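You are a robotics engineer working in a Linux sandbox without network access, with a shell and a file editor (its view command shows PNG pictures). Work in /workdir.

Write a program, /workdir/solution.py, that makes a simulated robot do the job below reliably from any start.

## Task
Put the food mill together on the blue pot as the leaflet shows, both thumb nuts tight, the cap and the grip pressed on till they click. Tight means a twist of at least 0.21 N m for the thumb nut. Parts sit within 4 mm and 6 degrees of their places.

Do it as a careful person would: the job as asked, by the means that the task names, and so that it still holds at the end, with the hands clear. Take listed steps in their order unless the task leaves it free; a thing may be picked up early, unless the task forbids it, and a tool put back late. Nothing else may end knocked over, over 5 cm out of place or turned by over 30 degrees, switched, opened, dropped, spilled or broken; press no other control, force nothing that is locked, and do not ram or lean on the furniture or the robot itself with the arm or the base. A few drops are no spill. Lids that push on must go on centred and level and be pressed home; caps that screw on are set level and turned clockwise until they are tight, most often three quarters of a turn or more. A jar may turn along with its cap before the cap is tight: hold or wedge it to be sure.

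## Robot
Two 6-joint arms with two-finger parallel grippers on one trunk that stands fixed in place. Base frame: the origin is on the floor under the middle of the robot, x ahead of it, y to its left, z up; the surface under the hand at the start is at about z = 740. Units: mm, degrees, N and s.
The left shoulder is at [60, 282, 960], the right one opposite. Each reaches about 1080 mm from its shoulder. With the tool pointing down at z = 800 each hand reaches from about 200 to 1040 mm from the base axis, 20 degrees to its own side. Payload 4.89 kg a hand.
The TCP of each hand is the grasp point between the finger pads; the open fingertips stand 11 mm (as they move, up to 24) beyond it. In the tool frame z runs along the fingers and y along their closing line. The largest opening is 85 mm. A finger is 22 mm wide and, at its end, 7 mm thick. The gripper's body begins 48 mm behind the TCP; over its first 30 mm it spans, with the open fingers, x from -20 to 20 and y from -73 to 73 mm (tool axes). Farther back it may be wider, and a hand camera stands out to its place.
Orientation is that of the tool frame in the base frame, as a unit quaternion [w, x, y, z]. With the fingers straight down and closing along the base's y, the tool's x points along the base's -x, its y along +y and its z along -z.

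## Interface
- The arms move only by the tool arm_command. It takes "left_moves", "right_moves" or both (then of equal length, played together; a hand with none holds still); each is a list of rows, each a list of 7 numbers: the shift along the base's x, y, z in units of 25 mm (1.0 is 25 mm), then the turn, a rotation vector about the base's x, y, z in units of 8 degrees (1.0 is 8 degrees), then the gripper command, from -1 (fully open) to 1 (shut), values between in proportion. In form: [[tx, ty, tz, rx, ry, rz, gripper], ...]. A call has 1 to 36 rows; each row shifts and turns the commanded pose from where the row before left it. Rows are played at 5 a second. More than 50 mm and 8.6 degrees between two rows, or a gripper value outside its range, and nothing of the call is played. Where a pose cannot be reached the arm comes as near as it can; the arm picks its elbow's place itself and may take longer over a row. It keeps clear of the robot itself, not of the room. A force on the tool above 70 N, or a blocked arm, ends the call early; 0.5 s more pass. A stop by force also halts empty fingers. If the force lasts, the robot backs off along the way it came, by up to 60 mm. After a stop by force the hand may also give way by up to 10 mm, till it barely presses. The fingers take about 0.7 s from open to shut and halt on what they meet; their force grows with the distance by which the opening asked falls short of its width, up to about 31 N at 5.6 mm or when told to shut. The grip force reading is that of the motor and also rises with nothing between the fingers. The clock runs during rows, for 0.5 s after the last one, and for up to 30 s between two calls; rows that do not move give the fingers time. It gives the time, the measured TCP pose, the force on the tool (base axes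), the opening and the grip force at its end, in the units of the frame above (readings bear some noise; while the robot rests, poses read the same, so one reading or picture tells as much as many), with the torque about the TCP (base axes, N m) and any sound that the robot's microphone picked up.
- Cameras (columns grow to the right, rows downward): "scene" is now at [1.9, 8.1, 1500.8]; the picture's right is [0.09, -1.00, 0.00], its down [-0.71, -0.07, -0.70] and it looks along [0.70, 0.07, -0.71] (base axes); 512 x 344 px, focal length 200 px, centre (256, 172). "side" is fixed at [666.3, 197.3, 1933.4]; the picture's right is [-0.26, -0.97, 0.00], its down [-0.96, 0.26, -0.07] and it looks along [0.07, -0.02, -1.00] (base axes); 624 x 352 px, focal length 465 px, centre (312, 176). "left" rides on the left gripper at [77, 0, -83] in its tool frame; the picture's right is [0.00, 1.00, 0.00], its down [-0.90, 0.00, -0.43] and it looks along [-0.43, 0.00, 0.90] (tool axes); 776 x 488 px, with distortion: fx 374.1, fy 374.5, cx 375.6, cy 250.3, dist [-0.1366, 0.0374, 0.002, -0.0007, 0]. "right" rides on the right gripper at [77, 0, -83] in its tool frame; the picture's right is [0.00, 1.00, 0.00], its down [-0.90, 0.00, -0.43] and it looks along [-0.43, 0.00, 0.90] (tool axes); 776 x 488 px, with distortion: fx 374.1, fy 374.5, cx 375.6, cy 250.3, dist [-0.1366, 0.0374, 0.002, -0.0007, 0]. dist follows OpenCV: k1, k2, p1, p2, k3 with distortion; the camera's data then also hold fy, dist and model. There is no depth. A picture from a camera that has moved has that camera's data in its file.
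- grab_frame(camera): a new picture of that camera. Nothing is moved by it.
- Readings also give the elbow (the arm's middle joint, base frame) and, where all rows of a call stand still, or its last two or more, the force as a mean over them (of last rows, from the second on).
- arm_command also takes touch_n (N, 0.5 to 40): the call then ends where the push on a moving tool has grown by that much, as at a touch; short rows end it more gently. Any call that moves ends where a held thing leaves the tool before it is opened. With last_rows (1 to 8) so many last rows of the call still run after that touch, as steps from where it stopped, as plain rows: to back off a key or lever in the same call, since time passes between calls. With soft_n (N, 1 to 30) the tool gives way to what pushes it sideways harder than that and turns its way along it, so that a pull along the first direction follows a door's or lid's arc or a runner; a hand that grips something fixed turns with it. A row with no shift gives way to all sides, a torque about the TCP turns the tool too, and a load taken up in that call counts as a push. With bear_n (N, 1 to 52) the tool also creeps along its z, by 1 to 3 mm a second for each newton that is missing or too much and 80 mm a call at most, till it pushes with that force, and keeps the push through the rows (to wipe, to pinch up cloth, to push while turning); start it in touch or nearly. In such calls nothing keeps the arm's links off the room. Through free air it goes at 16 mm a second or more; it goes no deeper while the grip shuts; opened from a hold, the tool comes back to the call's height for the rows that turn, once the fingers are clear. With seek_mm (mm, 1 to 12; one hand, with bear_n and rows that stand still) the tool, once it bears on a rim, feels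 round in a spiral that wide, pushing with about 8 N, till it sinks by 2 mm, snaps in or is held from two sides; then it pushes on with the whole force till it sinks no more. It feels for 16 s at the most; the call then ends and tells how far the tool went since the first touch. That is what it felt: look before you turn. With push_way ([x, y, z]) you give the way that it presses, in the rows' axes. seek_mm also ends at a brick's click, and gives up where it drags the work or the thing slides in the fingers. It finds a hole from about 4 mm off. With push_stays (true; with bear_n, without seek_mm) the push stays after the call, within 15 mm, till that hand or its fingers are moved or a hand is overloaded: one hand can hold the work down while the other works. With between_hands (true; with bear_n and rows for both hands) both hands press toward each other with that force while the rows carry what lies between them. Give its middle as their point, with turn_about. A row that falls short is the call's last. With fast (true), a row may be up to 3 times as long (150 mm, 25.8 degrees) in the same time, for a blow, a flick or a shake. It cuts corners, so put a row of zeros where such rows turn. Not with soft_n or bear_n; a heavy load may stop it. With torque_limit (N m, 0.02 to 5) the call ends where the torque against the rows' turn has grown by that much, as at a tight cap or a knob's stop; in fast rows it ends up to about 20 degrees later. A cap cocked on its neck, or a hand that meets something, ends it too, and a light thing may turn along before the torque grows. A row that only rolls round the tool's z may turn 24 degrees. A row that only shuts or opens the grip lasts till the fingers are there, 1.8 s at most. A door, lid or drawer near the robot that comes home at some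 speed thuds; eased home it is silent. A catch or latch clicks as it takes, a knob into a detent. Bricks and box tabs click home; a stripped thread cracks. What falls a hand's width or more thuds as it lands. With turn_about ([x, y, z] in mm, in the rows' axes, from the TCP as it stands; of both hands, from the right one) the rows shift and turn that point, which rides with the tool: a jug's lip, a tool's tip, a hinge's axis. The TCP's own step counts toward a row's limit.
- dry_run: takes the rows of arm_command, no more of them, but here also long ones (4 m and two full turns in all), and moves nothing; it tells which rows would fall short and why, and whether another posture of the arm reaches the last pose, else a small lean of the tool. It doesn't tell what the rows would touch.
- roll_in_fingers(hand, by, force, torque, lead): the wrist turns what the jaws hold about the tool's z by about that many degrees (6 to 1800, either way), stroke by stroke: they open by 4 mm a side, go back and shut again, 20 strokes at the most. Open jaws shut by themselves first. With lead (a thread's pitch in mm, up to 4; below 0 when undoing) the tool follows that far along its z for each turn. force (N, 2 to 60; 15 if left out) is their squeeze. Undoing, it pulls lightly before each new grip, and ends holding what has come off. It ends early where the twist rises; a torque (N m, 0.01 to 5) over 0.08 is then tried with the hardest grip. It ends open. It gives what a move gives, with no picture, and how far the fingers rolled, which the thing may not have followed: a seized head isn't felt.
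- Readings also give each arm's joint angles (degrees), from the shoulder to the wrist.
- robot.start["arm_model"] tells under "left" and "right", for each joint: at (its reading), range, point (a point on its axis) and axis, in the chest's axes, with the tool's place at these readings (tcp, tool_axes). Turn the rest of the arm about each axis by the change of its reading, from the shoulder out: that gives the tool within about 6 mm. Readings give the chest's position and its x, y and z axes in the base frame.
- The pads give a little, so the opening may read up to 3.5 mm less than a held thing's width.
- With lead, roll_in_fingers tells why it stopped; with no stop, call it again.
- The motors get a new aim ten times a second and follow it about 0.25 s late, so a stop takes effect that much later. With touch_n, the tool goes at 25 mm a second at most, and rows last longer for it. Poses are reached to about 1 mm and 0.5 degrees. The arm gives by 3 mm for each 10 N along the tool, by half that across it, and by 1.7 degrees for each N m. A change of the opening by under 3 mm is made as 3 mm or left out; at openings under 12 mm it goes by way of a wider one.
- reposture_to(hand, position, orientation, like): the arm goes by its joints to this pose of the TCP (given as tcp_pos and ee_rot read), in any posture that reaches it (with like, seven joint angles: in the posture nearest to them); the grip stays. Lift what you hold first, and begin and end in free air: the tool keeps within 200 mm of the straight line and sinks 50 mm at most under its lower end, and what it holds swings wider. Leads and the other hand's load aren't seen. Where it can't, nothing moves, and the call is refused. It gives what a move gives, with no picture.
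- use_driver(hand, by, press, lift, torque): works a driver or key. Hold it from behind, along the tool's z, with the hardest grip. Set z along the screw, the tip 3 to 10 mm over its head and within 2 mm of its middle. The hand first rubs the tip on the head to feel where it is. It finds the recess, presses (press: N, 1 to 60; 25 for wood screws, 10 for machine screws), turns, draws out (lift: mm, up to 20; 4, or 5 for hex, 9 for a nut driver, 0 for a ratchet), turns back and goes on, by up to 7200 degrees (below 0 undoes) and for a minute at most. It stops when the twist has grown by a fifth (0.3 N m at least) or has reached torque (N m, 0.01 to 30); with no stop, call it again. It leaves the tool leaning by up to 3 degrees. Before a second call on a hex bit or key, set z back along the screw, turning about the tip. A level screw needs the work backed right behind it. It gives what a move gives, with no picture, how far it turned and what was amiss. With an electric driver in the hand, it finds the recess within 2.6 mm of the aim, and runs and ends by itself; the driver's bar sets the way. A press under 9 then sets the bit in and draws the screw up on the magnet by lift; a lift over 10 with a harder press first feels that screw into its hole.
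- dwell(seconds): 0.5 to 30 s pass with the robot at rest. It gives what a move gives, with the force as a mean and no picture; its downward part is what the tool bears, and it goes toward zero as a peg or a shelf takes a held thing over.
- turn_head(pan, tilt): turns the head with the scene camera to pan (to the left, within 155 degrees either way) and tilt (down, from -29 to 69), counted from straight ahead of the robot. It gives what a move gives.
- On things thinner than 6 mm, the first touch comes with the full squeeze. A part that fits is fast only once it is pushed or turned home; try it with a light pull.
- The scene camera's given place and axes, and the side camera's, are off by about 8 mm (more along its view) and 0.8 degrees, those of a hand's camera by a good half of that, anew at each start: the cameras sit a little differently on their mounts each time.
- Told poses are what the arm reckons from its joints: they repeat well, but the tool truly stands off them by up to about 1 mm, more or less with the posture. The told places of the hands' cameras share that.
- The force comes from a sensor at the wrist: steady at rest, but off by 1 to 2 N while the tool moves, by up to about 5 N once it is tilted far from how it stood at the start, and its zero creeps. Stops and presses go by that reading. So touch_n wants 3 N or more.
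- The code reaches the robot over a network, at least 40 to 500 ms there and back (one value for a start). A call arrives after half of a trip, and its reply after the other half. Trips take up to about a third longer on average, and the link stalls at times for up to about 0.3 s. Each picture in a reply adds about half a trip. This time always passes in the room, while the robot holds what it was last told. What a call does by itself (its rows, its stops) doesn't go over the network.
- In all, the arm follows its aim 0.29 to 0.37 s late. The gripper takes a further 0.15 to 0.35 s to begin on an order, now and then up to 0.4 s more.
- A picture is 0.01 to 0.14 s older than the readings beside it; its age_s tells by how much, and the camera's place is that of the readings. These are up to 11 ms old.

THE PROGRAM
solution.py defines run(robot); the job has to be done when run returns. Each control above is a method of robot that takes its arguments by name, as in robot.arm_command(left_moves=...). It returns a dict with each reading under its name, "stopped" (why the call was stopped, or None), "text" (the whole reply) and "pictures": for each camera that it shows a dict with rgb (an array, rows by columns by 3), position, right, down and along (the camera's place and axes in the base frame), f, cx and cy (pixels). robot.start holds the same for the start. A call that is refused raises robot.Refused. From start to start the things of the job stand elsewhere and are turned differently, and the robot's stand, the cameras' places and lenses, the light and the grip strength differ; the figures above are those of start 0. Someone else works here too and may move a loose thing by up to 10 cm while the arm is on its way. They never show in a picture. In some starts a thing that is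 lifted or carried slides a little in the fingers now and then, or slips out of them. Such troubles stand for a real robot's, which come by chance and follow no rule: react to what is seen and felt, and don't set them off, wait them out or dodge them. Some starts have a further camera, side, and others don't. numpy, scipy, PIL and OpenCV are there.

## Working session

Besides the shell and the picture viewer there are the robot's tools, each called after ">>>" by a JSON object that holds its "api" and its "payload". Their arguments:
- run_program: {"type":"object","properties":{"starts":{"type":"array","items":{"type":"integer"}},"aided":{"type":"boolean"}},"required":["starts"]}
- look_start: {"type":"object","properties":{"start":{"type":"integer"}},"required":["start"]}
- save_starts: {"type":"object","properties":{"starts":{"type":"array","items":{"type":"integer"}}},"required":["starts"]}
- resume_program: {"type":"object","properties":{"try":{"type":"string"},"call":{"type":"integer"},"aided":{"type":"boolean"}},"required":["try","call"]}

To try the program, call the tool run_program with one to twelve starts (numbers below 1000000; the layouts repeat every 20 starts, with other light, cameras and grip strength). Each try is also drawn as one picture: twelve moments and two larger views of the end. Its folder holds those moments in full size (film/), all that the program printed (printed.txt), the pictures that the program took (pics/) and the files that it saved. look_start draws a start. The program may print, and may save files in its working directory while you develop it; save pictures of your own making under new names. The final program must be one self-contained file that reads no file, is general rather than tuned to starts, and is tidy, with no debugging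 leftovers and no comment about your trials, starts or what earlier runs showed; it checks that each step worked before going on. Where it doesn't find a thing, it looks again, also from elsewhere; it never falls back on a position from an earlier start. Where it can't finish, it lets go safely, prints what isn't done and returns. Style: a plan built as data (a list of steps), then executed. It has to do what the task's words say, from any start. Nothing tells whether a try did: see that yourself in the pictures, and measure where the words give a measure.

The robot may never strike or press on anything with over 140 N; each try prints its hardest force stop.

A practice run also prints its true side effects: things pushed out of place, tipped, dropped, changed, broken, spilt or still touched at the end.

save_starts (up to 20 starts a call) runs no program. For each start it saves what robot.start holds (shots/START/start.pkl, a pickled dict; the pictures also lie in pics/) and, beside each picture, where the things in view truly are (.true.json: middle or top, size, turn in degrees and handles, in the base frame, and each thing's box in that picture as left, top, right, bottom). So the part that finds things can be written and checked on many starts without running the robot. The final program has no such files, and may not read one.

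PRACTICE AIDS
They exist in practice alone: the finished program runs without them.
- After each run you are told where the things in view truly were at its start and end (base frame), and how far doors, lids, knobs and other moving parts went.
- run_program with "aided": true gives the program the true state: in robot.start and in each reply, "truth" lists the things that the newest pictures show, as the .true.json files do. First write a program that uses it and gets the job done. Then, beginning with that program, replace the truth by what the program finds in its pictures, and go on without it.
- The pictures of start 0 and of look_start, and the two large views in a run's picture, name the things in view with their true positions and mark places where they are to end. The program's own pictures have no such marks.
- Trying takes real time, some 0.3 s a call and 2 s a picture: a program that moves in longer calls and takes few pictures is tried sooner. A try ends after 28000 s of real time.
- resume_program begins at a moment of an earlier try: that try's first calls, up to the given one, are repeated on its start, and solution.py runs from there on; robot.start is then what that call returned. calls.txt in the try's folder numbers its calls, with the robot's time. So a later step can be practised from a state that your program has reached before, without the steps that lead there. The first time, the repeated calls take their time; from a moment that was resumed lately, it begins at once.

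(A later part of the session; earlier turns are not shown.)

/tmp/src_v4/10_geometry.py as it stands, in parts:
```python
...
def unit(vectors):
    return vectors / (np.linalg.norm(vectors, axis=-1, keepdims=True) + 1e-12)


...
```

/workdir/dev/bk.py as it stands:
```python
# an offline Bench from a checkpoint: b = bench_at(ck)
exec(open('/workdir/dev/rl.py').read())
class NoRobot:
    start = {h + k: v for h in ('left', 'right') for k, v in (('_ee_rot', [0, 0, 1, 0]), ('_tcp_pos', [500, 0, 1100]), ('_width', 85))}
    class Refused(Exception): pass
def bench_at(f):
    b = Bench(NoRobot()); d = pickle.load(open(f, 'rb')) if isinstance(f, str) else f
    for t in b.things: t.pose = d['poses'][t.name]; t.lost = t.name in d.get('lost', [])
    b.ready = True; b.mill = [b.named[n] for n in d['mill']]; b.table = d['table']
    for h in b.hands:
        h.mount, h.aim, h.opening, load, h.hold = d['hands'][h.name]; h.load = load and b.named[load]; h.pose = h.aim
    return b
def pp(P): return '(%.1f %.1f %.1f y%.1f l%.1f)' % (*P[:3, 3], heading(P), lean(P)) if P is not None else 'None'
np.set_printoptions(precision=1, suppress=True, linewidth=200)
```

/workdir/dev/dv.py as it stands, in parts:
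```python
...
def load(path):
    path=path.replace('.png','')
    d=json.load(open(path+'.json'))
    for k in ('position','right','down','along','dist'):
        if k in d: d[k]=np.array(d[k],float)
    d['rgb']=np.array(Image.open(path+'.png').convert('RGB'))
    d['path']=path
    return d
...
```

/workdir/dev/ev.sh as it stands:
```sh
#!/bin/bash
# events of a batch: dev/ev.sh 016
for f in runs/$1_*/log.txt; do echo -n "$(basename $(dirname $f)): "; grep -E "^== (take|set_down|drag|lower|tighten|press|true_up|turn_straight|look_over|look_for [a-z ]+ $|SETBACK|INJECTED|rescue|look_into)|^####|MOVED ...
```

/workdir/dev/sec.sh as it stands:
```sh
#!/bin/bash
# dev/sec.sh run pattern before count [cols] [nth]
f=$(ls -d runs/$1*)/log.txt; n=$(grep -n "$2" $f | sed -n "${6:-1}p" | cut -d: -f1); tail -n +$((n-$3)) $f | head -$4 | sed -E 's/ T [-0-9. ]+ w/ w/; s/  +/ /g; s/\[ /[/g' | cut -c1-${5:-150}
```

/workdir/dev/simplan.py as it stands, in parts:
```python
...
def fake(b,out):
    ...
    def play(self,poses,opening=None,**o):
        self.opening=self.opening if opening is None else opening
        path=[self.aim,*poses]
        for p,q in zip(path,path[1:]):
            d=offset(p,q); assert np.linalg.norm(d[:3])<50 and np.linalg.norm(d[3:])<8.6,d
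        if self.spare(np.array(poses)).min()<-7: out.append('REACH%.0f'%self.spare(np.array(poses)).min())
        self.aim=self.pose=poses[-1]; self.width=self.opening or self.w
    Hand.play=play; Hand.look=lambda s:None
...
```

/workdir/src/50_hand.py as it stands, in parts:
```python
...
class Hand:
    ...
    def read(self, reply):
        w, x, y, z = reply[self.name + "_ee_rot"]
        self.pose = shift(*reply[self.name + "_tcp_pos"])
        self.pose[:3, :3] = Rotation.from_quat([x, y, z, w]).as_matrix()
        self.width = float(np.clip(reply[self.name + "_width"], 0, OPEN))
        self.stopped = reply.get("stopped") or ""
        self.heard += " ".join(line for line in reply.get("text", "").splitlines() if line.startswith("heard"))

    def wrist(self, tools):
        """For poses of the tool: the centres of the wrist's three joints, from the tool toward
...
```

>>> {"api": "run_program", "payload": {"starts": [2000,2001,2002,2003,2004,2005,2006,2007,2008,2009,2010,2011], "aided": true}}

```text
start 2000: the program ran to its end; ended at 1711 s after 646 calls; force stops 0; side effects: fm nut1 on the floor; picture: runs/018_start2000/film.png
truly, at the start (base frame, mm): blue enamel pot middle [799.0, 226.0, 783.0], turned -90.0 degrees; food mill bowl middle [873.0, 611.0, 790.0], turned 29.0 degrees; sieve disc middle [830.0, -1.0, 751.0], turned -82.0 degrees; spiral sweeper middle [827.0, -183.0, 798.0], turned -63.0 degrees; coil spring middle [574.0, 88.0, 754.0], turned 18.0 degrees; white collar middle [653.0, 494.0, 746.0], turned -92.0 degrees; cross bar middle [692.0, -80.0, 748.0], turned -82.0 degrees; red crank middle [592.0, -15.0, 758.0], turned 146.0 degrees; thumb nut middle [611.0, 275.0, 748.0], turned 115.0 degrees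; thumb nut middle [628.0, 337.0, 748.0], turned -24.0 degrees; wooden grip middle [576.0, -175.0, 755.0], turned 13.0 degrees; red cap middle [558.0, -102.0, 749.0], turned -36.0 degrees
truly, at the end (base frame, mm): blue enamel pot middle [800.0, 226.0, 783.0], turned -90.0 degrees; food mill bowl middle [756.0, 227.0, 840.0], turned -88.0 degrees; sieve disc middle [802.0, 229.0, 804.0], turned -49.0 degrees; spiral sweeper middle [803.0, 229.0, 854.0], turned -88.0 degrees; coil spring middle [804.0, 228.0, 843.0], turned 53.0 degrees; white collar middle [804.0, 229.0, 863.0], turned -118.0 degrees; cross bar middle [803.0, 229.0, 877.0], turned -88.0 degrees; red crank middle [592.0, -15.0, 758.0], turned 146.0 degrees; thumb nut middle [798.0, 338.0, 888.0], turned 125.0 degrees; thumb nut middle [-204.0, 623.0, 14.0], turned -164.0 degrees; wooden grip middle [576.0, -169.0, 754.0], turned 81.0 degrees; red cap middle [558.0, -102.0, 749.0], turned -36.0 degrees
FAILED ('place', 'second nut') the second nut is nowhere to be seen

start 2001: the program ran to its end; ended at 310 s after 114 calls; force stops 0; side effects: none; picture: runs/018_start2001/film.png
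truly, at the start (base frame, mm): blue enamel pot middle [808.0, 198.0, 783.0], turned -88.0 degrees; food mill bowl middle [855.0, 571.0, 790.0], turned -172.0 degrees; sieve disc middle [882.0, -72.0, 751.0], turned -142.0 degrees; spiral sweeper middle [866.0, -238.0, 798.0], turned -102.0 degrees; coil spring middle [650.0, 100.0, 754.0], turned -107.0 degrees; white collar middle [595.0, 252.0, 746.0], turned 76.0 degrees; cross bar middle [646.0, -203.0, 748.0], turned -177.0 degrees; red crank middle [602.0, 13.0, 758.0], turned -123.0 degrees; thumb nut middle [690.0, 370.0, 748.0], turned -89.0 degrees; thumb nut middle [664.0, 306.0, 748.0], turned -157.0 degrees; wooden grip middle [547.0, -80.0, 755.0], turned -154.0 degrees; red cap middle [678.0, -4.0, 749.0], turned -143.0 degrees
truly, at the end (base frame, mm): blue enamel pot middle [808.0, 198.0, 783.0], turned -88.0 degrees; food mill bowl middle [762.0, 198.0, 840.0], turned -90.0 degrees; sieve disc middle [806.0, 198.0, 804.0], turned -111.0 degrees; spiral sweeper middle [806.0, 199.0, 854.0], turned -89.0 degrees; coil spring middle [708.0, 208.0, 749.0], turned 163.0 degrees; white collar middle [595.0, 252.0, 746.0], turned 76.0 degrees; cross bar middle [646.0, -203.0, 748.0], turned -177.0 degrees; red crank middle [602.0, 13.0, 758.0], turned -123.0 degrees; thumb nut middle [690.0, 370.0, 748.0], turned -89.0 degrees; thumb nut middle [664.0, 306.0, 748.0], turned -157.0 degrees; wooden grip middle [547.0, -80.0, 755.0], turned -154.0 degrees; red cap middle [678.0, -4.0, 749.0], turned -143.0 degrees
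FAILED ('place', 'spring') no way to take the spring

start 2002: the program ran to its end; ended at 1004 s after 332 calls; force stops 0; side effects: none; picture: runs/018_start2002/film.png
truly, at the start (base frame, mm): blue enamel pot middle [796.0, 226.0, 783.0], turned -93.0 degrees; food mill bowl middle [849.0, 577.0, 790.0], turned -172.0 degrees; sieve disc middle [901.0, 3.0, 752.0], turned -77.0 degrees; spiral sweeper middle [845.0, -186.0, 798.0], turned 152.0 degrees; coil spring middle [594.0, 436.0, 754.0], turned 138.0 degrees; white collar middle [624.0, 236.0, 746.0], turned -173.0 degrees; cross bar middle [704.0, -50.0, 748.0], turned 83.0 degrees; red crank middle [582.0, -23.0, 758.0], turned -98.0 degrees; thumb nut middle [649.0, 362.0, 748.0], turned 88.0 degrees; thumb nut middle [629.0, 76.0, 748.0], turned -18.0 degrees; wooden grip middle [664.0, -244.0, 754.0], turned -50.0 degrees; red cap middle [636.0, -36.0, 749.0], turned -39.0 degrees
truly, at the end (base frame, mm): blue enamel pot middle [797.0, 226.0, 783.0], turned -92.0 degrees; food mill bowl middle [752.0, 228.0, 840.0], turned -92.0 degrees; sieve disc middle [797.0, 226.0, 804.0], turned 33.0 degrees; spiral sweeper middle [797.0, 226.0, 854.0], turned -91.0 degrees; coil spring middle [798.0, 226.0, 843.0], turned 112.0 degrees; white collar middle [798.0, 226.0, 863.0], turned -143.0 degrees; cross bar middle [797.0, 226.0, 877.0], turned 88.0 degrees; red crank middle [582.0, -23.0, 758.0], turned -98.0 degrees; thumb nut middle [801.0, 336.0, 888.0], turned 35.0 degrees; thumb nut middle [576.0, 284.0, 754.0], turned 62.0 degrees; wooden grip middle [664.0, -244.0, 754.0], turned -50.0 degrees; red cap middle [636.0, -36.0, 749.0], turned -39.0 degrees
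FAILED ('place', 'second nut') no way to take the second nut

start 2003: the program ran to its end; ended at 2266 s after 754 calls; force stops 0; side effects: fm grip on the floor; picture: runs/018_start2003/film.png
truly, at the start (base frame, mm): blue enamel pot middle [822.0, 210.0, 783.0], turned -93.0 degrees; food mill bowl middle [758.0, 574.0, 790.0], turned 178.0 degrees; sieve disc middle [861.0, -57.0, 752.0], turned -94.0 degrees; spiral sweeper middle [835.0, -268.0, 798.0], turned -139.0 degrees; coil spring middle [609.0, 338.0, 754.0], turned 91.0 degrees; white collar middle [578.0, 147.0, 746.0], turned 108.0 degrees; cross bar middle [705.0, -100.0, 748.0], turned -90.0 degrees; red crank middle [644.0, 165.0, 758.0], turned 109.0 degrees; thumb nut middle [687.0, 320.0, 748.0], turned 27.0 degrees; thumb nut middle [629.0, 267.0, 748.0], turned -38.0 degrees; wooden grip middle [614.0, -132.0, 754.0], turned 164.0 degrees; red cap middle [654.0, -13.0, 749.0], turned 131.0 degrees
truly, at the end (base frame, mm): blue enamel pot middle [821.0, 211.0, 783.0], turned -92.0 degrees; food mill bowl middle [777.0, 212.0, 840.0], turned -92.0 degrees; sieve disc middle [822.0, 212.0, 804.0], turned 114.0 degrees; spiral sweeper middle [821.0, 212.0, 854.0], turned -94.0 degrees; coil spring middle [821.0, 212.0, 843.0], turned 88.0 degrees; white collar middle [821.0, 212.0, 863.0], turned 77.0 degrees; cross bar middle [822.0, 211.0, 877.0], turned -92.0 degrees; red crank middle [818.0, 176.0, 901.0], turned -94.0 degrees; thumb nut middle [818.0, 101.0, 888.0], turned 67.0 degrees; thumb nut middle [826.0, 321.0, 888.0], turned -55.0 degrees; wooden grip middle [508.0, -160.0, 22.0], turned 52.0 degrees; red cap middle [654.0, -13.0, 749.0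], turned 131.0 degrees
FAILED ('place', 'grip') the grip is nowhere to be seen

start 2004: the program ran to its end; ended at 1243 s after 385 calls; force stops 5, the hardest at 250 N; side effects: fm grip on the floor; pressed on porch beige table with the arm or base; picture: runs/018_start2004/film.png
truly, at the start (base frame, mm): blue enamel pot middle [888.0, 183.0, 783.0], turned 86.0 degrees; food mill bowl middle [778.0, 556.0, 790.0], turned 129.0 degrees; sieve disc middle [908.0, -54.0, 751.0], turned -2.0 degrees; spiral sweeper middle [893.0, -197.0, 798.0], turned -97.0 degrees; coil spring middle [735.0, 175.0, 754.0], turned 170.0 degrees; white collar middle [635.0, 158.0, 746.0], turned 180.0 degrees; cross bar middle [694.0, -180.0, 748.0], turned -63.0 degrees; red crank middle [691.0, 54.0, 758.0], turned 87.0 degrees; thumb nut middle [741.0, 260.0, 748.0], turned 81.0 degrees; thumb nut middle [580.0, -64.0, 748.0], turned -8.0 degrees; wooden grip middle [891.0, -370.0, 755.0], turned -66.0 degrees; red cap middle [623.0, 18.0, 749.0], turned 85.0 degrees
truly, at the end (base frame, mm): blue enamel pot middle [881.0, 196.0, 783.0], turned 79.0 degrees; food mill bowl middle [838.0, 205.0, 840.0], turned -101.0 degrees; sieve disc middle [882.0, 197.0, 804.0], turned 41.0 degrees; spiral sweeper middle [882.0, 197.0, 854.0], turned -99.0 degrees; coil spring middle [882.0, 197.0, 843.0], turned -121.0 degrees; white collar middle [882.0, 197.0, 863.0], turned -158.0 degrees; cross bar middle [882.0, 196.0, 877.0], turned 79.0 degrees; red crank middle [876.0, 162.0, 901.0], turned -99.0 degrees; thumb nut middle [904.0, 304.0, 888.0], turned 53.0 degrees; thumb nut middle [862.0, 88.0, 888.0], turned -5.0 degrees; wooden grip middle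 [1021.0, -1207.0, 14.0], turned 154.0 degrees; red cap middle [623.0, 18.0, 749.0], turned 85.0 degrees
FAILED ('place', 'grip') no clear way

start 2005: the program ran to its end; ended at 443 s after 167 calls; force stops 0; side effects: none; picture: runs/018_start2005/film.png
truly, at the start (base frame, mm): blue enamel pot middle [850.0, 256.0, 783.0], turned -95.0 degrees; food mill bowl middle [942.0, 645.0, 790.0], turned -126.0 degrees; sieve disc middle [872.0, 11.0, 751.0], turned 18.0 degrees; spiral sweeper middle [889.0, -250.0, 798.0], turned 99.0 degrees; coil spring middle [639.0, 215.0, 754.0], turned -175.0 degrees; white collar middle [709.0, 349.0, 746.0], turned 10.0 degrees; cross bar middle [750.0, -37.0, 748.0], turned -88.0 degrees; red crank middle [657.0, -32.0, 758.0], turned 169.0 degrees; thumb nut middle [653.0, 478.0, 748.0], turned 150.0 degrees; thumb nut middle [658.0, 146.0, 748.0], turned 42.0 degrees; wooden grip middle [606.0, 87.0, 754.0], turned 171.0 degrees; red cap middle [707.0, -214.0, 749.0], turned -108.0 degrees
truly, at the end (base frame, mm): blue enamel pot middle [850.0, 256.0, 783.0], turned -95.0 degrees; food mill bowl middle [803.0, 260.0, 840.0], turned -96.0 degrees; sieve disc middle [847.0, 255.0, 804.0], turned 42.0 degrees; spiral sweeper middle [848.0, 255.0, 854.0], turned 23.0 degrees; coil spring middle [639.0, 215.0, 754.0], turned -175.0 degrees; white collar middle [709.0, 349.0, 746.0], turned 10.0 degrees; cross bar middle [749.0, -37.0, 748.0], turned -88.0 degrees; red crank middle [657.0, -32.0, 758.0], turned 169.0 degrees; thumb nut middle [653.0, 478.0, 748.0], turned 150.0 degrees; thumb nut middle [658.0, 146.0, 748.0], turned 42.0 degrees; wooden grip middle [606.0, 87.0, 754.0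], turned 171.0 degrees; red cap middle [696.0, -219.0, 749.0], turned -102.0 degrees
FAILED ('place', 'sweeper') no way to take the sweeper

start 2006: the program ran to its end; ended at 681 s after 227 calls; force stops 0; side effects: none; picture: runs/018_start2006/film.png
truly, at the start (base frame, mm): blue enamel pot middle [867.0, 147.0, 783.0], turned -78.0 degrees; food mill bowl middle [940.0, 512.0, 790.0], turned -174.0 degrees; sieve disc middle [904.0, -154.0, 751.0], turned 61.0 degrees; spiral sweeper middle [923.0, -344.0, 798.0], turned 35.0 degrees; coil spring middle [718.0, 100.0, 754.0], turned -50.0 degrees; white collar middle [704.0, -3.0, 746.0], turned -94.0 degrees; cross bar middle [774.0, -157.0, 748.0], turned -88.0 degrees; red crank middle [682.0, -114.0, 758.0], turned -9.0 degrees; thumb nut middle [648.0, 134.0, 748.0], turned -83.0 degrees; thumb nut middle [630.0, 68.0, 748.0], turned 98.0 degrees; wooden grip middle [737.0, -324.0, 754.0], turned -118.0 degrees; red cap middle [622.0, 348.0, 749.0], turned -47.0 degrees
truly, at the end (base frame, mm): blue enamel pot middle [847.0, 154.0, 783.0], turned -88.0 degrees; food mill bowl middle [801.0, 152.0, 840.0], turned -89.0 degrees; sieve disc middle [846.0, 153.0, 804.0], turned 123.0 degrees; spiral sweeper middle [626.0, -253.0, 803.0], turned -33.0 degrees; coil spring middle [718.0, 74.0, 754.0], turned -50.0 degrees; white collar middle [704.0, -3.0, 746.0], turned -94.0 degrees; cross bar middle [774.0, -157.0, 748.0], turned -88.0 degrees; red crank middle [682.0, -114.0, 758.0], turned -9.0 degrees; thumb nut middle [685.0, 41.0, 748.0], turned -84.0 degrees; thumb nut middle [630.0, 68.0, 748.0], turned 98.0 degrees; wooden grip middle [693.0, -255.0, 754.0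], turned -52.0 degrees; red cap middle [622.0, 348.0, 749.0], turned -47.0 degrees
FAILED ('place', 'sweeper') the fingers missed the sweeper

start 2007: the program ran to its end; ended at 1886 s after 693 calls; force stops 0; side effects: none; picture: runs/018_start2007/film.png
truly, at the start (base frame, mm): blue enamel pot middle [791.0, 257.0, 783.0], turned -90.0 degrees; food mill bowl middle [893.0, 602.0, 790.0], turned -41.0 degrees; sieve disc middle [807.0, 39.0, 752.0], turned -93.0 degrees; spiral sweeper middle [814.0, -201.0, 798.0], turned 11.0 degrees; coil spring middle [666.0, 290.0, 754.0], turned 180.0 degrees; white collar middle [641.0, 346.0, 746.0], turned 15.0 degrees; cross bar middle [686.0, -48.0, 748.0], turned -101.0 degrees; red crank middle [593.0, -136.0, 758.0], turned 90.0 degrees; thumb nut middle [604.0, 257.0, 748.0], turned 101.0 degrees; thumb nut middle [588.0, -33.0, 748.0], turned 157.0 degrees; wooden grip middle [645.0, 143.0, 754.0], turned -166.0 degrees; red cap middle [781.0, -100.0, 749.0], turned 16.0 degrees
truly, at the end (base frame, mm): blue enamel pot middle [791.0, 257.0, 783.0], turned -90.0 degrees; food mill bowl middle [747.0, 259.0, 840.0], turned -91.0 degrees; sieve disc middle [793.0, 258.0, 804.0], turned -65.0 degrees; spiral sweeper middle [793.0, 259.0, 854.0], turned -91.0 degrees; coil spring middle [793.0, 258.0, 843.0], turned -69.0 degrees; white collar middle [793.0, 259.0, 863.0], turned -22.0 degrees; cross bar middle [728.0, 69.0, 752.0], turned -69.0 degrees; red crank middle [593.0, -136.0, 758.0], turned 90.0 degrees; thumb nut middle [556.0, 182.0, 748.0], turned 101.0 degrees; thumb nut middle [588.0, -33.0, 748.0], turned 157.0 degrees; wooden grip middle [645.0, 143.0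, 754.0], turned -166.0 degrees; red cap middle [781.0, -100.0, 749.0], turned 16.0 degrees
FAILED ('place', 'bar') the bar is nowhere to be seen

start 2008: the program ran to its end; ended at 1693 s after 566 calls; force stops 0; side effects: none; picture: runs/018_start2008/film.png
truly, at the start (base frame, mm): blue enamel pot middle [908.0, 145.0, 783.0], turned -91.0 degrees; food mill bowl middle [913.0, 504.0, 790.0], turned 55.0 degrees; sieve disc middle [1003.0, -78.0, 752.0], turned -90.0 degrees; spiral sweeper middle [976.0, -235.0, 798.0], turned 65.0 degrees; coil spring middle [700.0, 159.0, 754.0], turned -97.0 degrees; white collar middle [778.0, 184.0, 746.0], turned 125.0 degrees; cross bar middle [737.0, -95.0, 748.0], turned -80.0 degrees; red crank middle [660.0, 86.0, 758.0], turned 92.0 degrees; thumb nut middle [736.0, 251.0, 748.0], turned -117.0 degrees; thumb nut middle [655.0, -109.0, 748.0], turned -2.0 degrees; wooden grip middle [758.0, 63.0, 754.0], turned -109.0 degrees; red cap middle [832.0, -147.0, 749.0], turned 51.0 degrees
truly, at the end (base frame, mm): blue enamel pot middle [878.0, 170.0, 783.0], turned -105.0 degrees; food mill bowl middle [881.0, 369.0, 804.0], turned 13.0 degrees; sieve disc middle [826.0, -40.0, 752.0], turned 154.0 degrees; spiral sweeper middle [976.0, -235.0, 798.0], turned 65.0 degrees; coil spring middle [700.0, 159.0, 754.0], turned -97.0 degrees; white collar middle [778.0, 333.0, 746.0], turned 125.0 degrees; cross bar middle [737.0, -95.0, 748.0], turned -80.0 degrees; red crank middle [660.0, 86.0, 758.0], turned 92.0 degrees; thumb nut middle [662.0, 300.0, 748.0], turned -114.0 degrees; thumb nut middle [655.0, -109.0, 748.0], turned -2.0 degrees; wooden grip middle [753.0, 75.0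, 763.0], turned 154.0 degrees; red cap middle [832.0, -147.0, 749.0], turned 51.0 degrees
FAILED ('place', 'bowl') the bowl is nowhere to be seen

start 2009: the program ran to its end; ended at 1331 s after 432 calls; force stops 0; side effects: none; picture: runs/018_start2009/film.png
truly, at the start (base frame, mm): blue enamel pot middle [796.0, 279.0, 783.0], turned -86.0 degrees; food mill bowl middle [852.0, 630.0, 790.0], turned 42.0 degrees; sieve disc middle [821.0, 59.0, 752.0], turned -92.0 degrees; spiral sweeper middle [828.0, -212.0, 798.0], turned -75.0 degrees; coil spring middle [680.0, 108.0, 754.0], turned -162.0 degrees; white collar middle [641.0, 248.0, 746.0], turned 56.0 degrees; cross bar middle [591.0, -61.0, 748.0], turned 94.0 degrees; red crank middle [789.0, -54.0, 758.0], turned 152.0 degrees; thumb nut middle [648.0, 320.0, 748.0], turned -154.0 degrees; thumb nut middle [660.0, 159.0, 748.0], turned -166.0 degrees; wooden grip middle [928.0, -43.0, 755.0], turned 34.0 degrees; red cap middle [585.0, 314.0, 749.0], turned -19.0 degrees
truly, at the end (base frame, mm): blue enamel pot middle [796.0, 277.0, 783.0], turned -86.0 degrees; food mill bowl middle [751.0, 270.0, 840.0], turned -83.0 degrees; sieve disc middle [795.0, 276.0, 804.0], turned -83.0 degrees; spiral sweeper middle [796.0, 276.0, 854.0], turned -82.0 degrees; coil spring middle [794.0, 275.0, 843.0], turned -124.0 degrees; white collar middle [795.0, 276.0, 863.0], turned 148.0 degrees; cross bar middle [796.0, 276.0, 877.0], turned 97.0 degrees; red crank middle [801.0, 241.0, 902.0], turned -82.0 degrees; thumb nut middle [809.0, 167.0, 888.0], turned 168.0 degrees; thumb nut middle [783.0, 385.0, 888.0], turned -176.0 degrees; wooden grip middle [806.0,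 206.0, 917.0], turned -175.0 degrees; red cap middle [796.0, 276.0, 911.0], turned -132.0 degrees

start 2010: the program ran to its end; ended at 914 s after 274 calls; force stops 0; side effects: none; picture: runs/018_start2010/film.png
truly, at the start (base frame, mm): blue enamel pot middle [833.0, 249.0, 783.0], turned -88.0 degrees; food mill bowl middle [747.0, 614.0, 790.0], turned 115.0 degrees; sieve disc middle [768.0, 19.0, 751.0], turned -94.0 degrees; spiral sweeper middle [857.0, -229.0, 798.0], turned -114.0 degrees; coil spring middle [675.0, 269.0, 754.0], turned 149.0 degrees; white collar middle [582.0, 298.0, 746.0], turned -141.0 degrees; cross bar middle [664.0, -12.0, 748.0], turned -88.0 degrees; red crank middle [617.0, 9.0, 758.0], turned -94.0 degrees; thumb nut middle [588.0, 376.0, 748.0], turned 162.0 degrees; thumb nut middle [526.0, -42.0, 748.0], turned 83.0 degrees; wooden grip middle [601.0, -184.0, 754.0], turned -176.0 degrees; red cap middle [579.0, 177.0, 749.0], turned 3.0 degrees
truly, at the end (base frame, mm): blue enamel pot middle [834.0, 249.0, 783.0], turned -88.0 degrees; food mill bowl middle [786.0, 249.0, 840.0], turned -91.0 degrees; sieve disc middle [832.0, 249.0, 804.0], turned -65.0 degrees; spiral sweeper middle [832.0, 249.0, 854.0], turned -90.0 degrees; coil spring middle [832.0, 249.0, 843.0], turned 120.0 degrees; white collar middle [833.0, 249.0, 863.0], turned -141.0 degrees; cross bar middle [831.0, 249.0, 877.0], turned -90.0 degrees; red crank middle [617.0, 8.0, 758.0], turned -94.0 degrees; thumb nut middle [718.0, 30.0, 748.0], turned -163.0 degrees; thumb nut middle [832.0, 359.0, 888.0], turned -147.0 degrees; wooden grip middle [601.0, -184.0, 754.0], turned -176.0 degrees; red cap middle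 [579.0, 177.0, 749.0], turned 3.0 degrees
FAILED ('place', 'second nut') no way to take the second nut

start 2011: the program ran to its end; ended at 1509 s after 494 calls; force stops 0; side effects: none; picture: runs/018_start2011/film.png
truly, at the start (base frame, mm): blue enamel pot middle [854.0, 322.0, 783.0], turned -89.0 degrees; food mill bowl middle [859.0, 696.0, 790.0], turned -164.0 degrees; sieve disc middle [911.0, 63.0, 752.0], turned -102.0 degrees; spiral sweeper middle [900.0, -140.0, 798.0], turned 59.0 degrees; coil spring middle [710.0, 293.0, 754.0], turned -145.0 degrees; white collar middle [682.0, 363.0, 746.0], turned 119.0 degrees; cross bar middle [759.0, 36.0, 748.0], turned -79.0 degrees; red crank middle [734.0, -183.0, 758.0], turned -103.0 degrees; thumb nut middle [677.0, 69.0, 748.0], turned 124.0 degrees; thumb nut middle [609.0, 233.0, 748.0], turned -180.0 degrees; wooden grip middle [666.0, 157.0, 755.0], turned -168.0 degrees; red cap middle [612.0, 419.0, 749.0], turned -104.0 degrees
truly, at the end (base frame, mm): blue enamel pot middle [873.0, 325.0, 783.0], turned -80.0 degrees; food mill bowl middle [828.0, 318.0, 840.0], turned -81.0 degrees; sieve disc middle [874.0, 325.0, 804.0], turned -103.0 degrees; spiral sweeper middle [874.0, 325.0, 854.0], turned -81.0 degrees; coil spring middle [875.0, 324.0, 843.0], turned 165.0 degrees; white collar middle [874.0, 325.0, 863.0], turned 126.0 degrees; cross bar middle [874.0, 325.0, 877.0], turned -81.0 degrees; red crank middle [880.0, 290.0, 902.0], turned -80.0 degrees; thumb nut middle [856.0, 434.0, 888.0], turned -51.0 degrees; thumb nut middle [890.0, 217.0, 888.0], turned 176.0 degrees; wooden grip middle [887.0, 255.0, 917.0], turned -142.0 degrees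; red cap middle [874.0, 325.0, 911.0], turned -125.0 degrees
```

```bash
cd /workdir; dev/ev.sh 018 700; grep -h INJECTED runs/018_*/log.txt | cut -c1-100 | head -50
```

```text
018_start2000: n1 v bow <table> [bowl SLIP] ? bow [bowl GONE] ? bow L dis L swe v swe L spr L col L bar L seek n1 L T n2 <table> [n2 SLIP] ? INTO [n2 is nowhere to be seen] ? INTO [n2 is nowhere to be seen] ? INTO [n2 is nowhere to be seen] ? INTO [n2 is nowhere to be seen] ? INTO [n2 is nowhere to be seen] ? INTO [n2 is nowhere to be seen] ? INTO [n2 is nowhere to be seen] ? INTO [n2 is nowhere to be seen] ? INTO [n2 is nowhere to be seen] #### FAILED ('place', 'n2') the n2 is nowhere to be seen 

018_start2001: bow L dis v dis L swe v swe L spr <table> [spring SLIP] ? [no way to take the spring] [no way to take the spring] [no way to take the spring] [no way to take the spring] [no way to take the spring] [no way to take the spring] [no way to take the spring] [no way to take the spring] [no way to take the spring] #### FAILED ('place', 'spring') no way to take the spring 

018_start2002: col v bow <table> [bowl SLIP] ? INTO bow L dis15 v <table> [disc SLIP] ? dis15 v dis L swe v swe L spr L col L bar <table> [bar SLIP] ? bar L n1 [fingers missed the n1] n1 [n1 GONE] ? n1 L T n2 <table> [n2 SLIP] ? n245 [n2 GONE] ? n245 [n2 GONE] ? INTO [no way to take the n2] [no way to take the n2] [no way to take the n2] [no way to take the n2] [no way to take the n2] [no way to take the n2] [no way to take the n2] #### FAILED ('place', 'n2') no way to take the n2 

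018_start2003: n1 v cra v <table> [crank SLIP] ? bow L dis v dis L swe v swe L spr L col L bar L n1 L T n2 <table> [n2 SLIP] ? n225 v n2 L T U drag S cra L gri45 v <table> [grip SLIP] ? INTO [grip is nowhere to be seen] ? INTO [grip is nowhere to be seen] ? INTO [grip is nowhere to be seen] ? INTO [grip is nowhere to be seen] ? INTO [grip is nowhere to be seen] ? INTO [grip is nowhere to be seen] ? INTO [grip is nowhere to be seen] ? INTO [grip is nowhere to be seen] ? INTO [grip is nowhere to be seen] #### FAILED ('place', 'grip') the grip is nowhere to be seen 

018_start2004: dis15 v <table> [disc SLIP] ? dis v spr v <table> [spring SLIP] ? spr65 v n1 v drag ? bow <table> L [bowl has shifted in the fingers] v [bowl SLIP] ? INTO bow L dis L swe v swe L spr L col L bar L n1 L T n2 L T U drag (M nut) drag S cra L gri45 v <table> FORCE FORCE v [stopped in row 1 (right hand): the arm was blocked (arm near the robot's body); the commanded pose is now the measured one] v FORCE FORCE v FORCE FORCE v [stopped in row 2 (right hand): the arm was blocked (hand on something outside); the commanded pose is now the measured one] v FORCE FORCE v FORCE FORCE v [stopped in row 2 (right hand): the arm was blocked (forearm on something outside); the commanded pose is now the measure

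018_start2005: bow L dis L swe v <table> [sweeper SLIP] ? (M cap) swe [sweeper GONE] ? swe [sweeper GONE] ? swe [sweeper GONE] ? swe [fingers met something at the sweeper] swe [fingers met something at the sweeper] swe [fingers missed the sweeper] swe [fingers met something at the sweeper] swe v swe L [sweeper does not sit right] [no way to take the sweeper] #### FAILED ('place', 'sweeper') no way to take the sweeper 

018_start2006: spr v n2 [fingers missed the n2] n2 [n2 GONE] ? drag ? bow <table> [bowl SLIP] ? bow L dis v dis L swe v <table> [sweeper SLIP] ? (M grip) swe v swe [sweeper GONE] ? INTO RESC swe15 [fingers missed the sweeper] RESC swe15 [fingers missed the sweeper] RESC swe15 [fingers missed the sweeper] RESC swe16 [fingers missed the sweeper] RESC swe16 [fingers missed the sweeper] RESC swe15 [fingers missed the sweeper] RESC swe16 [fingers missed the sweeper] RESC swe16 [fingers missed the sweeper] #### FAILED ('place', 'sweeper') the fingers missed the sweeper 

018_start2007: spr v <table> [spring SLIP] ? INTO n1 v bow L dis L swe v <table> [sweeper SLIP] ? swe v swe L RESC spr21 v ? spr [fingers missed the spring] spr [spring GONE] ? spr L col L bar <table> [bar SLIP] ? INTO [bar is nowhere to be seen] ? INTO [bar is nowhere to be seen] ? INTO [bar is nowhere to be seen] ? INTO [bar is nowhere to be seen] ? INTO [bar is nowhere to be seen] ? INTO [bar is nowhere to be seen] ? INTO [bar is nowhere to be seen] ? INTO [bar is nowhere to be seen] ? INTO [bar is nowhere to be seen] #### FAILED ('place', 'bar') the bar is nowhere to be seen 

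018_start2008: dis45 v <table> [disc SLIP] ? dis15 v col v n1 v gri45 v drag ? drag ? bow <table> [bowl SLIP] ? INTO [bowl is nowhere to be seen] ? INTO [bowl is nowhere to be seen] ? INTO [bowl is nowhere to be seen] ? INTO [bowl is nowhere to be seen] ? INTO [bowl is nowhere to be seen] ? INTO [bowl is nowhere to be seen] ? INTO [bowl is nowhere to be seen] ? INTO [bowl is nowhere to be seen] ? INTO [bowl is nowhere to be seen] #### FAILED ('place', 'bowl') the bowl is nowhere to be seen 

018_start2009: col v [collar SLIP] ? col v n2 v cap v bow <table> L [bowl has shifted in the fingers] v [bowl SLIP] ? bow L dis <table> [disc SLIP] ? dis L swe v <table> [sweeper SLIP] ? swe v swe L spr L col L bar L n1 L T n2 L T U drag S cra L gri45 v gri L P cap <table> [cap SLIP] ? INTO RESC cap46 v ? cap L seek P O #### DONE 

018_start2010: spr v bow <table> L [bowl has shifted in the fingers] v [bowl SLIP] ? bow L dis L swe v <table> [sweeper SLIP] ? swe v swe L spr L col L bar L n1 <table> [n1 SLIP] ? n145 v n1 L T n2 <table> [n2 SLIP] ? n225 [n2 GONE] ? INTO [no way to take the n2] [no way to take the n2] [no way to take the n2] [no way to take the n2] [no way to take the n2] [no way to take the n2] [no way to take the n2] [no way to take the n2] #### FAILED ('place', 'n2') no way to take the n2 

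018_start2011: spr v col v <table> [collar SLIP] ? bow L dis15 [fingers missed the disc] dis15 [disc GONE] ? dis <table> [disc SLIP] ? RESC dis [disc GONE] ? dis35 v dis (M pot) L swe45 v swe L spr [fingers met something at the spring] spr L col L bar L n1 <table> [n1 SLIP] ? (M grip) RESC n115 v ? n145 [n1 GONE] ? n145 v n1 L T (M pot) n2 L T U drag S cra <table> [crank SLIP] ? cra v cra45 v cra L gri49 [grip GONE] ? gri49 v gri L P cap L P O #### DONE 

== INJECTED drop of bowl table (832.8 507.7 798.0 y-11.6 l0.0)
== INJECTED drop of second nut table (634.5 304.7 824.1 y-8.8 l36.6)
== INJECTED drop of spring table (671.1 104.6 867.4 y-1.6 l21.2)
== INJECTED drop of bowl table (845.5 481.3 762.0 y-158.3 l0.0)
== INJECTED drop of disc table (896.1 11.3 792.4 y20.5 l20.5)
== INJECTED drop of bar table (715.8 -11.5 858.0 y83.8 l0.0)
== INJECTED drop of second nut table (694.3 103.4 860.3 y-2.8 l30.4)
== INJECTED drop of crank table (648.8 134.0 812.5 y121.2 l26.0)
== INJECTED drop of second nut table (699.8 323.1 858.1 y-5.2 l30.9)
== INJECTED drop of grip table (588.3 -164.6 829.5 y6.5 l41.5)
== INJECTED drop of disc table (850.9 -53.8 762.0 y-35.4 l0.0)
== INJECTED drop of spring table (719.9 168.0 817.4 y45.9 l28.4)
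== INJECTED drop of bowl table (764.8 475.3 762.0 y149.5 l0.0)
== INJECTED drop of grip table (883.3 -378.9 839.2 y-109.9 l110.7)
== INJECTED drop of sweeper table (782.8 -175.6 833.7 y68.2 l28.5)
== INJECTED drop of bowl table (937.2 439.3 762.0 y-166.8 l0.0)
== INJECTED drop of sweeper table (832.2 -308.4 825.4 y30.1 l25.1)
== INJECTED drop of spring table (668.1 360.6 807.6 y54.5 l18.0)
== INJECTED drop of sweeper table (860.0 -146.4 844.3 y-40.1 l29.0)
== INJECTED drop of bar table (722.9 58.4 900.0 y82.6 l0.0)
== INJECTED drop of disc table (931.8 -63.3 854.1 y2.2 l33.4)
== INJECTED drop of bowl table (876.9 429.3 798.0 y10.4 l0.0)
== INJECTED drop of bowl table (815.8 581.2 762.0 y14.8 l0.0)
== INJECTED drop of disc table (821.1 58.4 822.4 y-0.1 l0.0)
== INJECTED drop of sweeper table (774.0 -175.3 802.8 y-113.0 l25.4)
== INJECTED drop of cap table (663.7 305.2 914.9 y4.6 l22.8)
== INJECTED drop of bowl table (721.0 555.5 762.0 y92.1 l0.0)
== INJECTED drop of sweeper table (819.5 -109.5 791.2 y-18.5 l18.2)
== INJECTED drop of first nut table (618.0 87.6 826.9 y9.6 l16.5)
== INJECTED drop of second nut table (648.1 320.4 901.6 y-5.8 l23.8)
== INJECTED drop of collar table (697.9 393.7 762.0 y37.4 l0.0)
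== INJECTED drop of disc table (865.3 129.9 927.8 y4.1 l38.4)
== INJECTED drop of first nut table (708.4 161.1 809.3 y8.6 l31.1)
== INJECTED drop of crank table (742.2 14.9 817.9 y-97.3 l22.2)
```

```bash
cd /workdir; dev/sec.sh 018_start2004 "INJECTED drop of grip" 8 42 260
```

```text
 fit grip (901.5 -392.4 751.9 y114.5 l83.7) moved [0.7 -0.4 0. 0. 0. 0.2] sup 0.60
 tint grip 0.10 -0.16 -0.18 factor 0.89
371 t1208 r 1 [5 -9 -12] -> [865.6 -315.1 805.6] F [-0.3 2.2 0.1] w 51.2 
372 t1211 r 12 [17 -36 -39] touch_n=6 -> [882.5 -351.7 766.8] F [-0.1 2.5 0.1] w 51.2 
373 t1213 r 3 [0 0 0] -> [882.5 -351.6 766.7] F [-0.3 2.8 0.3] w 30.8 
== set_down 
374 t1215 r 5 [-10 18 27] -> [872.5 -333.2 794.4] F [0. 1.7 -0.2] w 30.8 
375 t1217 r 7 [0 0 37] -> [873.1 -333. 831.7] F [0.3 3. 0.1] w 30.8 
== INJECTED drop of grip table (883.3 -378.9 839.2 y-109.9 l110.7)
376 t1218 r 4 [0 0 0] -> [861.1 -361.2 771.5] F [42.9 -51. 13.5] w 27.2 row 1: the force on the tool passed its limit at 250 N (the readings are from after the stop)
== SETBACK in set_down : stopped in row 1 (right hand): the force on the tool passed its limit at 250 N (the readings are from after the stop); the commanded pose is now the measured one
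== recover 
== set_down 
377 t1220 r 10 [22 10 51] -> [868.3 -371. 769.6] F [23.6 -19.1 -32.3] w 26.9 row 1: the arm was blocked (arm near the robot's body)
== SETBACK in set_down : stopped in row 1 (right hand): the arm was blocked (arm near the robot's body); the commanded pose is now the measured one
== recover 
== set_down 
378 t1221 r 10 [14 20 52] -> [889.2 -396.5 768.8] F [10.4 -5.4 5. ] w 48.8 row 3: the force on the tool passed its limit at 131 N (the readings are from after the stop)
== SETBACK in set_down : stopped in row 3 (right hand): the force on the tool passed its limit at 131 N (the readings are from after the stop); the commanded pose is now the measured one
== recover 
== set_down 
379 t1222 r 8 [-7 45 53] -> [883.9 -394.8 767.1] F [54.9 -29.2 33.2] w 33.7 row 1: the force on the tool passed its limit at 137 N (the readings are from after the stop)
== SETBACK in set_down : stopped in row 1 (right hand): the force on the tool passed its limit at 137 N (the readings are from after the stop); the commanded pose is now the measured one
== recover 
== set_down 
380 t1223 r 11 [-1 44 55] -> [891.3 -399.4 765.7] F [18. -20.5 -6.6] w 50.0 row 2: the arm was blocked (hand on something outside)
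== SETBACK in set_down : stopped in row 2 (right hand): the arm was blocked (hand on something outside); the commanded pose is now the measured one
== recover 
== set_down 
381 t1224 r 9 [-9 48 56] -> [917.4 -422.9 762.5] F [27.4 -17.4 1.6] w 46.1 row 1: the force on the tool passed its limit at 208 N (the readings are from after the stop)
== SETBACK in set_down : stopped in row 1 (right hand): the force on the tool passed its limit at 208 N (the readings are from after the stop); the commanded pose is now the measured one
== recover 
== set_down 
382 t1225 r 9 [-35 72 60] -> [922.8 -427.3 762.1] F [79. -23.7 39.6] w 51.2 right hand out of reach, approached as far as the arm can: row 1 (row 1: the arm would meet the robot's body; short by 7.0 mm and 0.0 degrees)|row 1: the force on the tool passed its l
== SETBACK in set_down : stopped in row 1 (right hand): the force on the tool passed its limit at 106 N (the readings are from after the stop); the commanded pose is now the measured one
== recover 
== set_down 
383 t1228 r 10 [-40 76 60] -> [987.5 -500.9 763.2] F [54.9 -14.1 -30.9] w 49.1 the right forearm leant on something, up to 101 N|hardest press of base, trunk or arm so far: 56 N|row 2: the arm was blocked (forearm on something outside)
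== SETBACK in set_down : stopped in row 2 (right hand): the arm was blocked (forearm on something outside); the commanded pose is now the measured one
== recover 
== set_down 
384 t1229 r 14 [-105 150 59] -> [989.2 -513.1 759.2] F [34.7 -33.4 4.7] w 48.5 hardest press of base, trunk or arm so far: 56 N|row 2: the arm was blocked (arm near the robot's body)
```

View /workdir/runs/018_start2004/film.png

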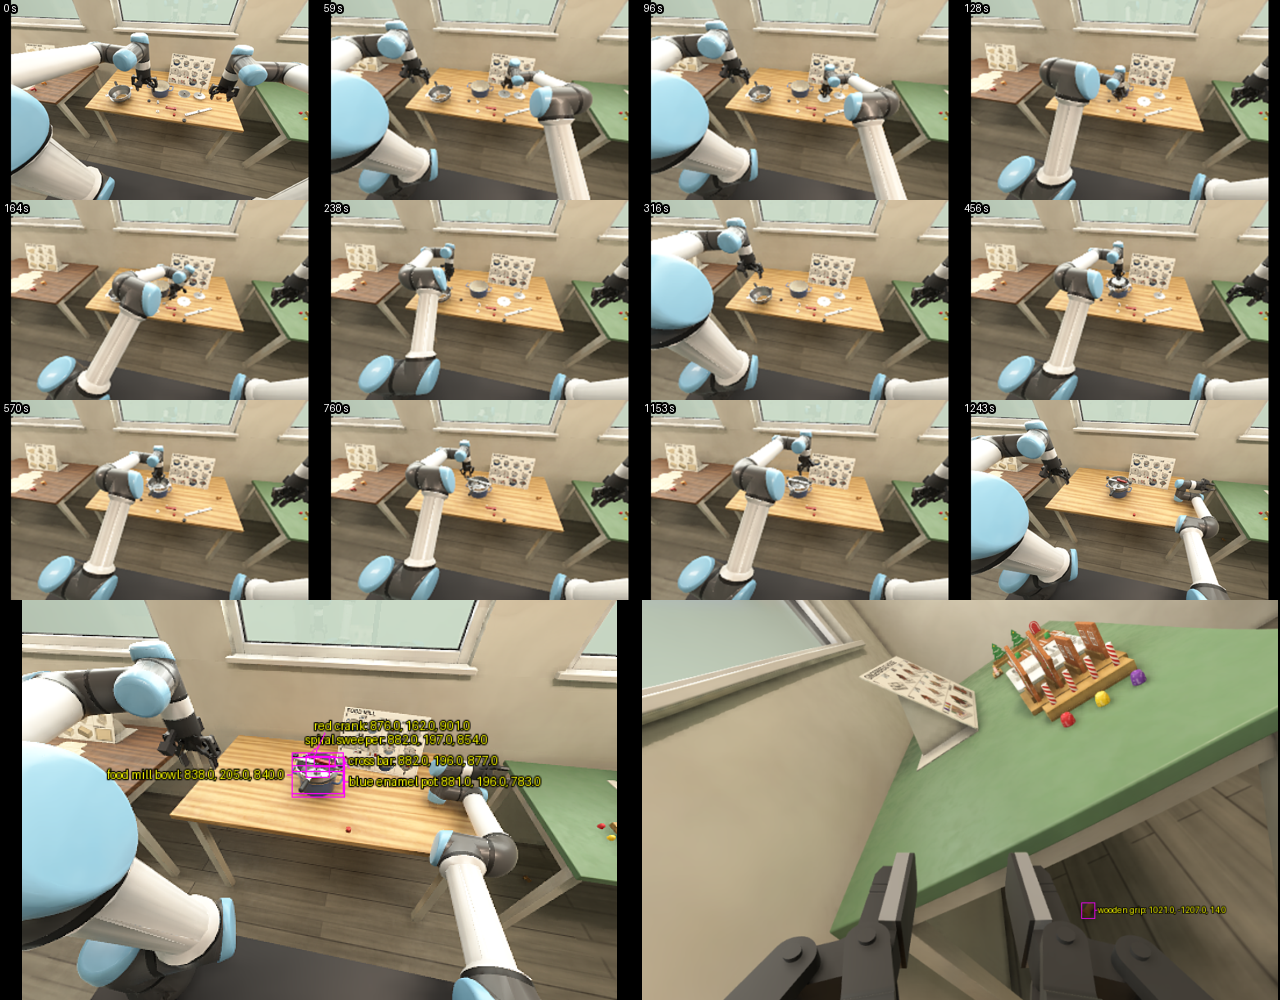

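```bash
cd /workdir; ls runs/018_start2004 | head -30 | tr '\n' ' '; grep -nE "^ *(37[3-7])" runs/018_start2004/calls.txt | cut -c1-900; python3 - <<'E'
exec(open('/workdir/dev/bk.py').read())
import pickle
s=pickle.load(open('/workdir/shots/0/start.pkl','rb'))
print(s['arm_model']['right'])
E
```

```text
calls.txt ck_look_forbowl_112.pkl ck_look_fordisc_27.pkl ck_look_forpot_94.pkl ck_look_forspring_54.pkl ck_lowerbar_256.pkl ck_lowerbowl_108.pkl ck_lowerbowl_168.pkl ck_lowercollar_241.pkl ck_lowercrank_358.pkl ck_lowerdisc_183.pkl ck_lowerfirstnut_271.pkl ck_lowersecondnut_298.pkl ck_lowerspring_225.pkl ck_lowersweeper_210.pkl ck_make_room_18.pkl ck_make_room_27.pkl ck_make_room_54.pkl ck_placebar_250.pkl ck_placebowl_100.pkl ck_placebowl_112.pkl ck_placecollar_235.pkl ck_placecrank_351.pkl ck_placedisc_177.pkl ck_placefirstnut_265.pkl ck_placefirstnut_280.pkl ck_placegrip_367.pkl ck_placesecondnut_292.pkl ck_placesecondnut_307.pkl ck_placespring_219.pkl 373:373 1213.0 s arm_command
374:374 1214.8 s arm_command
375:375 1217.1 s arm_command
376:376 1218.5 s arm_command
377:377 1219.7 s arm_command
{'at': [10.3, 8.55, 0.0, 88.62, 97.15, 90.01, 10.3], 'range': [[-170.0, 170.0], [-95.0, 112.0], [0.0, 0.0], [2.0, 164.0], [-66.0, 273.0], [-170.0, 170.0], [-175.0, 175.0]], 'point': [[60.0, -420.0, 0.0], [35.3, -284.2, 0.0], [35.3, -284.2, 0.0], [120.9, -401.8, 420.3], [503.6, -332.3, 371.3], [480.9, -207.3, 371.3], [579.2, -189.5, 271.3]], 'axis': [[0.0, 0.0, 1.0], [-0.1788, 0.9839, 0.0], [0.0, 0.0, 0.0], [-0.1788, 0.9839, 0.0], [0.1788, -0.9839, 0.0], [-0.9839, -0.1788, 0.0005], [-0.0005, -0.0002, -1.0]], 'slides': [False, False, False, False, False, False, False], 'tcp': [579.2, -189.5, 129.2], 'tool_axes': [[-1.0, 0.0, 0.0005], [0.0, 1.0, -0.0002], [-0.0005, -0.0002, -1.0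]]}
```

```bash
cd /workdir; export OMP_NUM_THREADS=1 OPENBLAS_NUM_THREADS=1; python3 - <<'E'
s=open('dev/simplan.py').read()
s=s.replace("""        self.aim=self.pose=poses[-1];""","""        (last,middle,first),_=self.wrist(np.array(poses)); bend=np.degrees(np.arccos(np.abs((unit(first-middle)*np.array(poses)[:,:3,2]).sum(1))))
        if bend.min()<42: out.append('B%.0f'%bend.min())
        self.aim=self.pose=poses[-1];""")
open('dev/simplan.py','w').write(s)
E
(timeout 550 python3 dev/simplan.py 'range(0,10)' 1 > /tmp/a0.txt 2>&1 &) ; timeout 550 python3 dev/simplan.py 'range(10,20)' 1 > /tmp/a1.txt; sleep 20; cat /tmp/a0.txt /tmp/a1.txt | sed -E 's/ (bow|dis|swe|spr|col|bar|fir|sec|cra|cap):[LR]\b//g' | cut -c1-200
```

```text
0: [0 0 0] gri:L45 gri:L 21s
1: [0 0 0] gri:R45 gri:L 19s
2: [0 0 0] dis:L15 gri:R45 gri:L 21s
3: [0 0 0] gri:R45 gri:L 22s
4: dis:R15 pot:L [-10 0 -10] gri:R49 gri:L 23s
5: [0 0 0] gri:R45 gri:L 15s
6: pot:L [-20 10 -10] gri:R45 gri:L 22s
7: [0 0 0] swe:R35 gri:L15 gri:R69 B24 B25 B25 B25 B22 gri:L B22 27s
8: dis:R35 gri:R59 pot:L [-30 20 -20] swe:R35 gri:L 30s
9: [0 0 0] gri:R25 gri:R69 B24 B24 B24 B24 B22 gri:L B22 25s
10: [0 0 0] gri:L45 gri:L 20s
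11: [0 0 0] dis:L15 swe:R35 gri:L69 B22 B22 B22 B22 B22 gri:L B23 24s
12: dis:R15 [0 0 0] gri:L49 gri:L 21s
13: [0 0 0] gri:R45 gri:L 19s
14: [0 0 0] gri:L45 gri:L cap:L35 25s
15: [0 0 0] gri:L45 gri:L 21s
16: [0 0 0] gri:R45 gri:L 18s
17: dis:L25 gri:L49 pot:L [-30 10 -10] gri:L 27s
18: dis:L35 pot:L [-40 10 -20] swe:R35 bar:R15 gri:L45 gri:L 20s
19: gri:L45 [0 0 0] gri:L 24s
```

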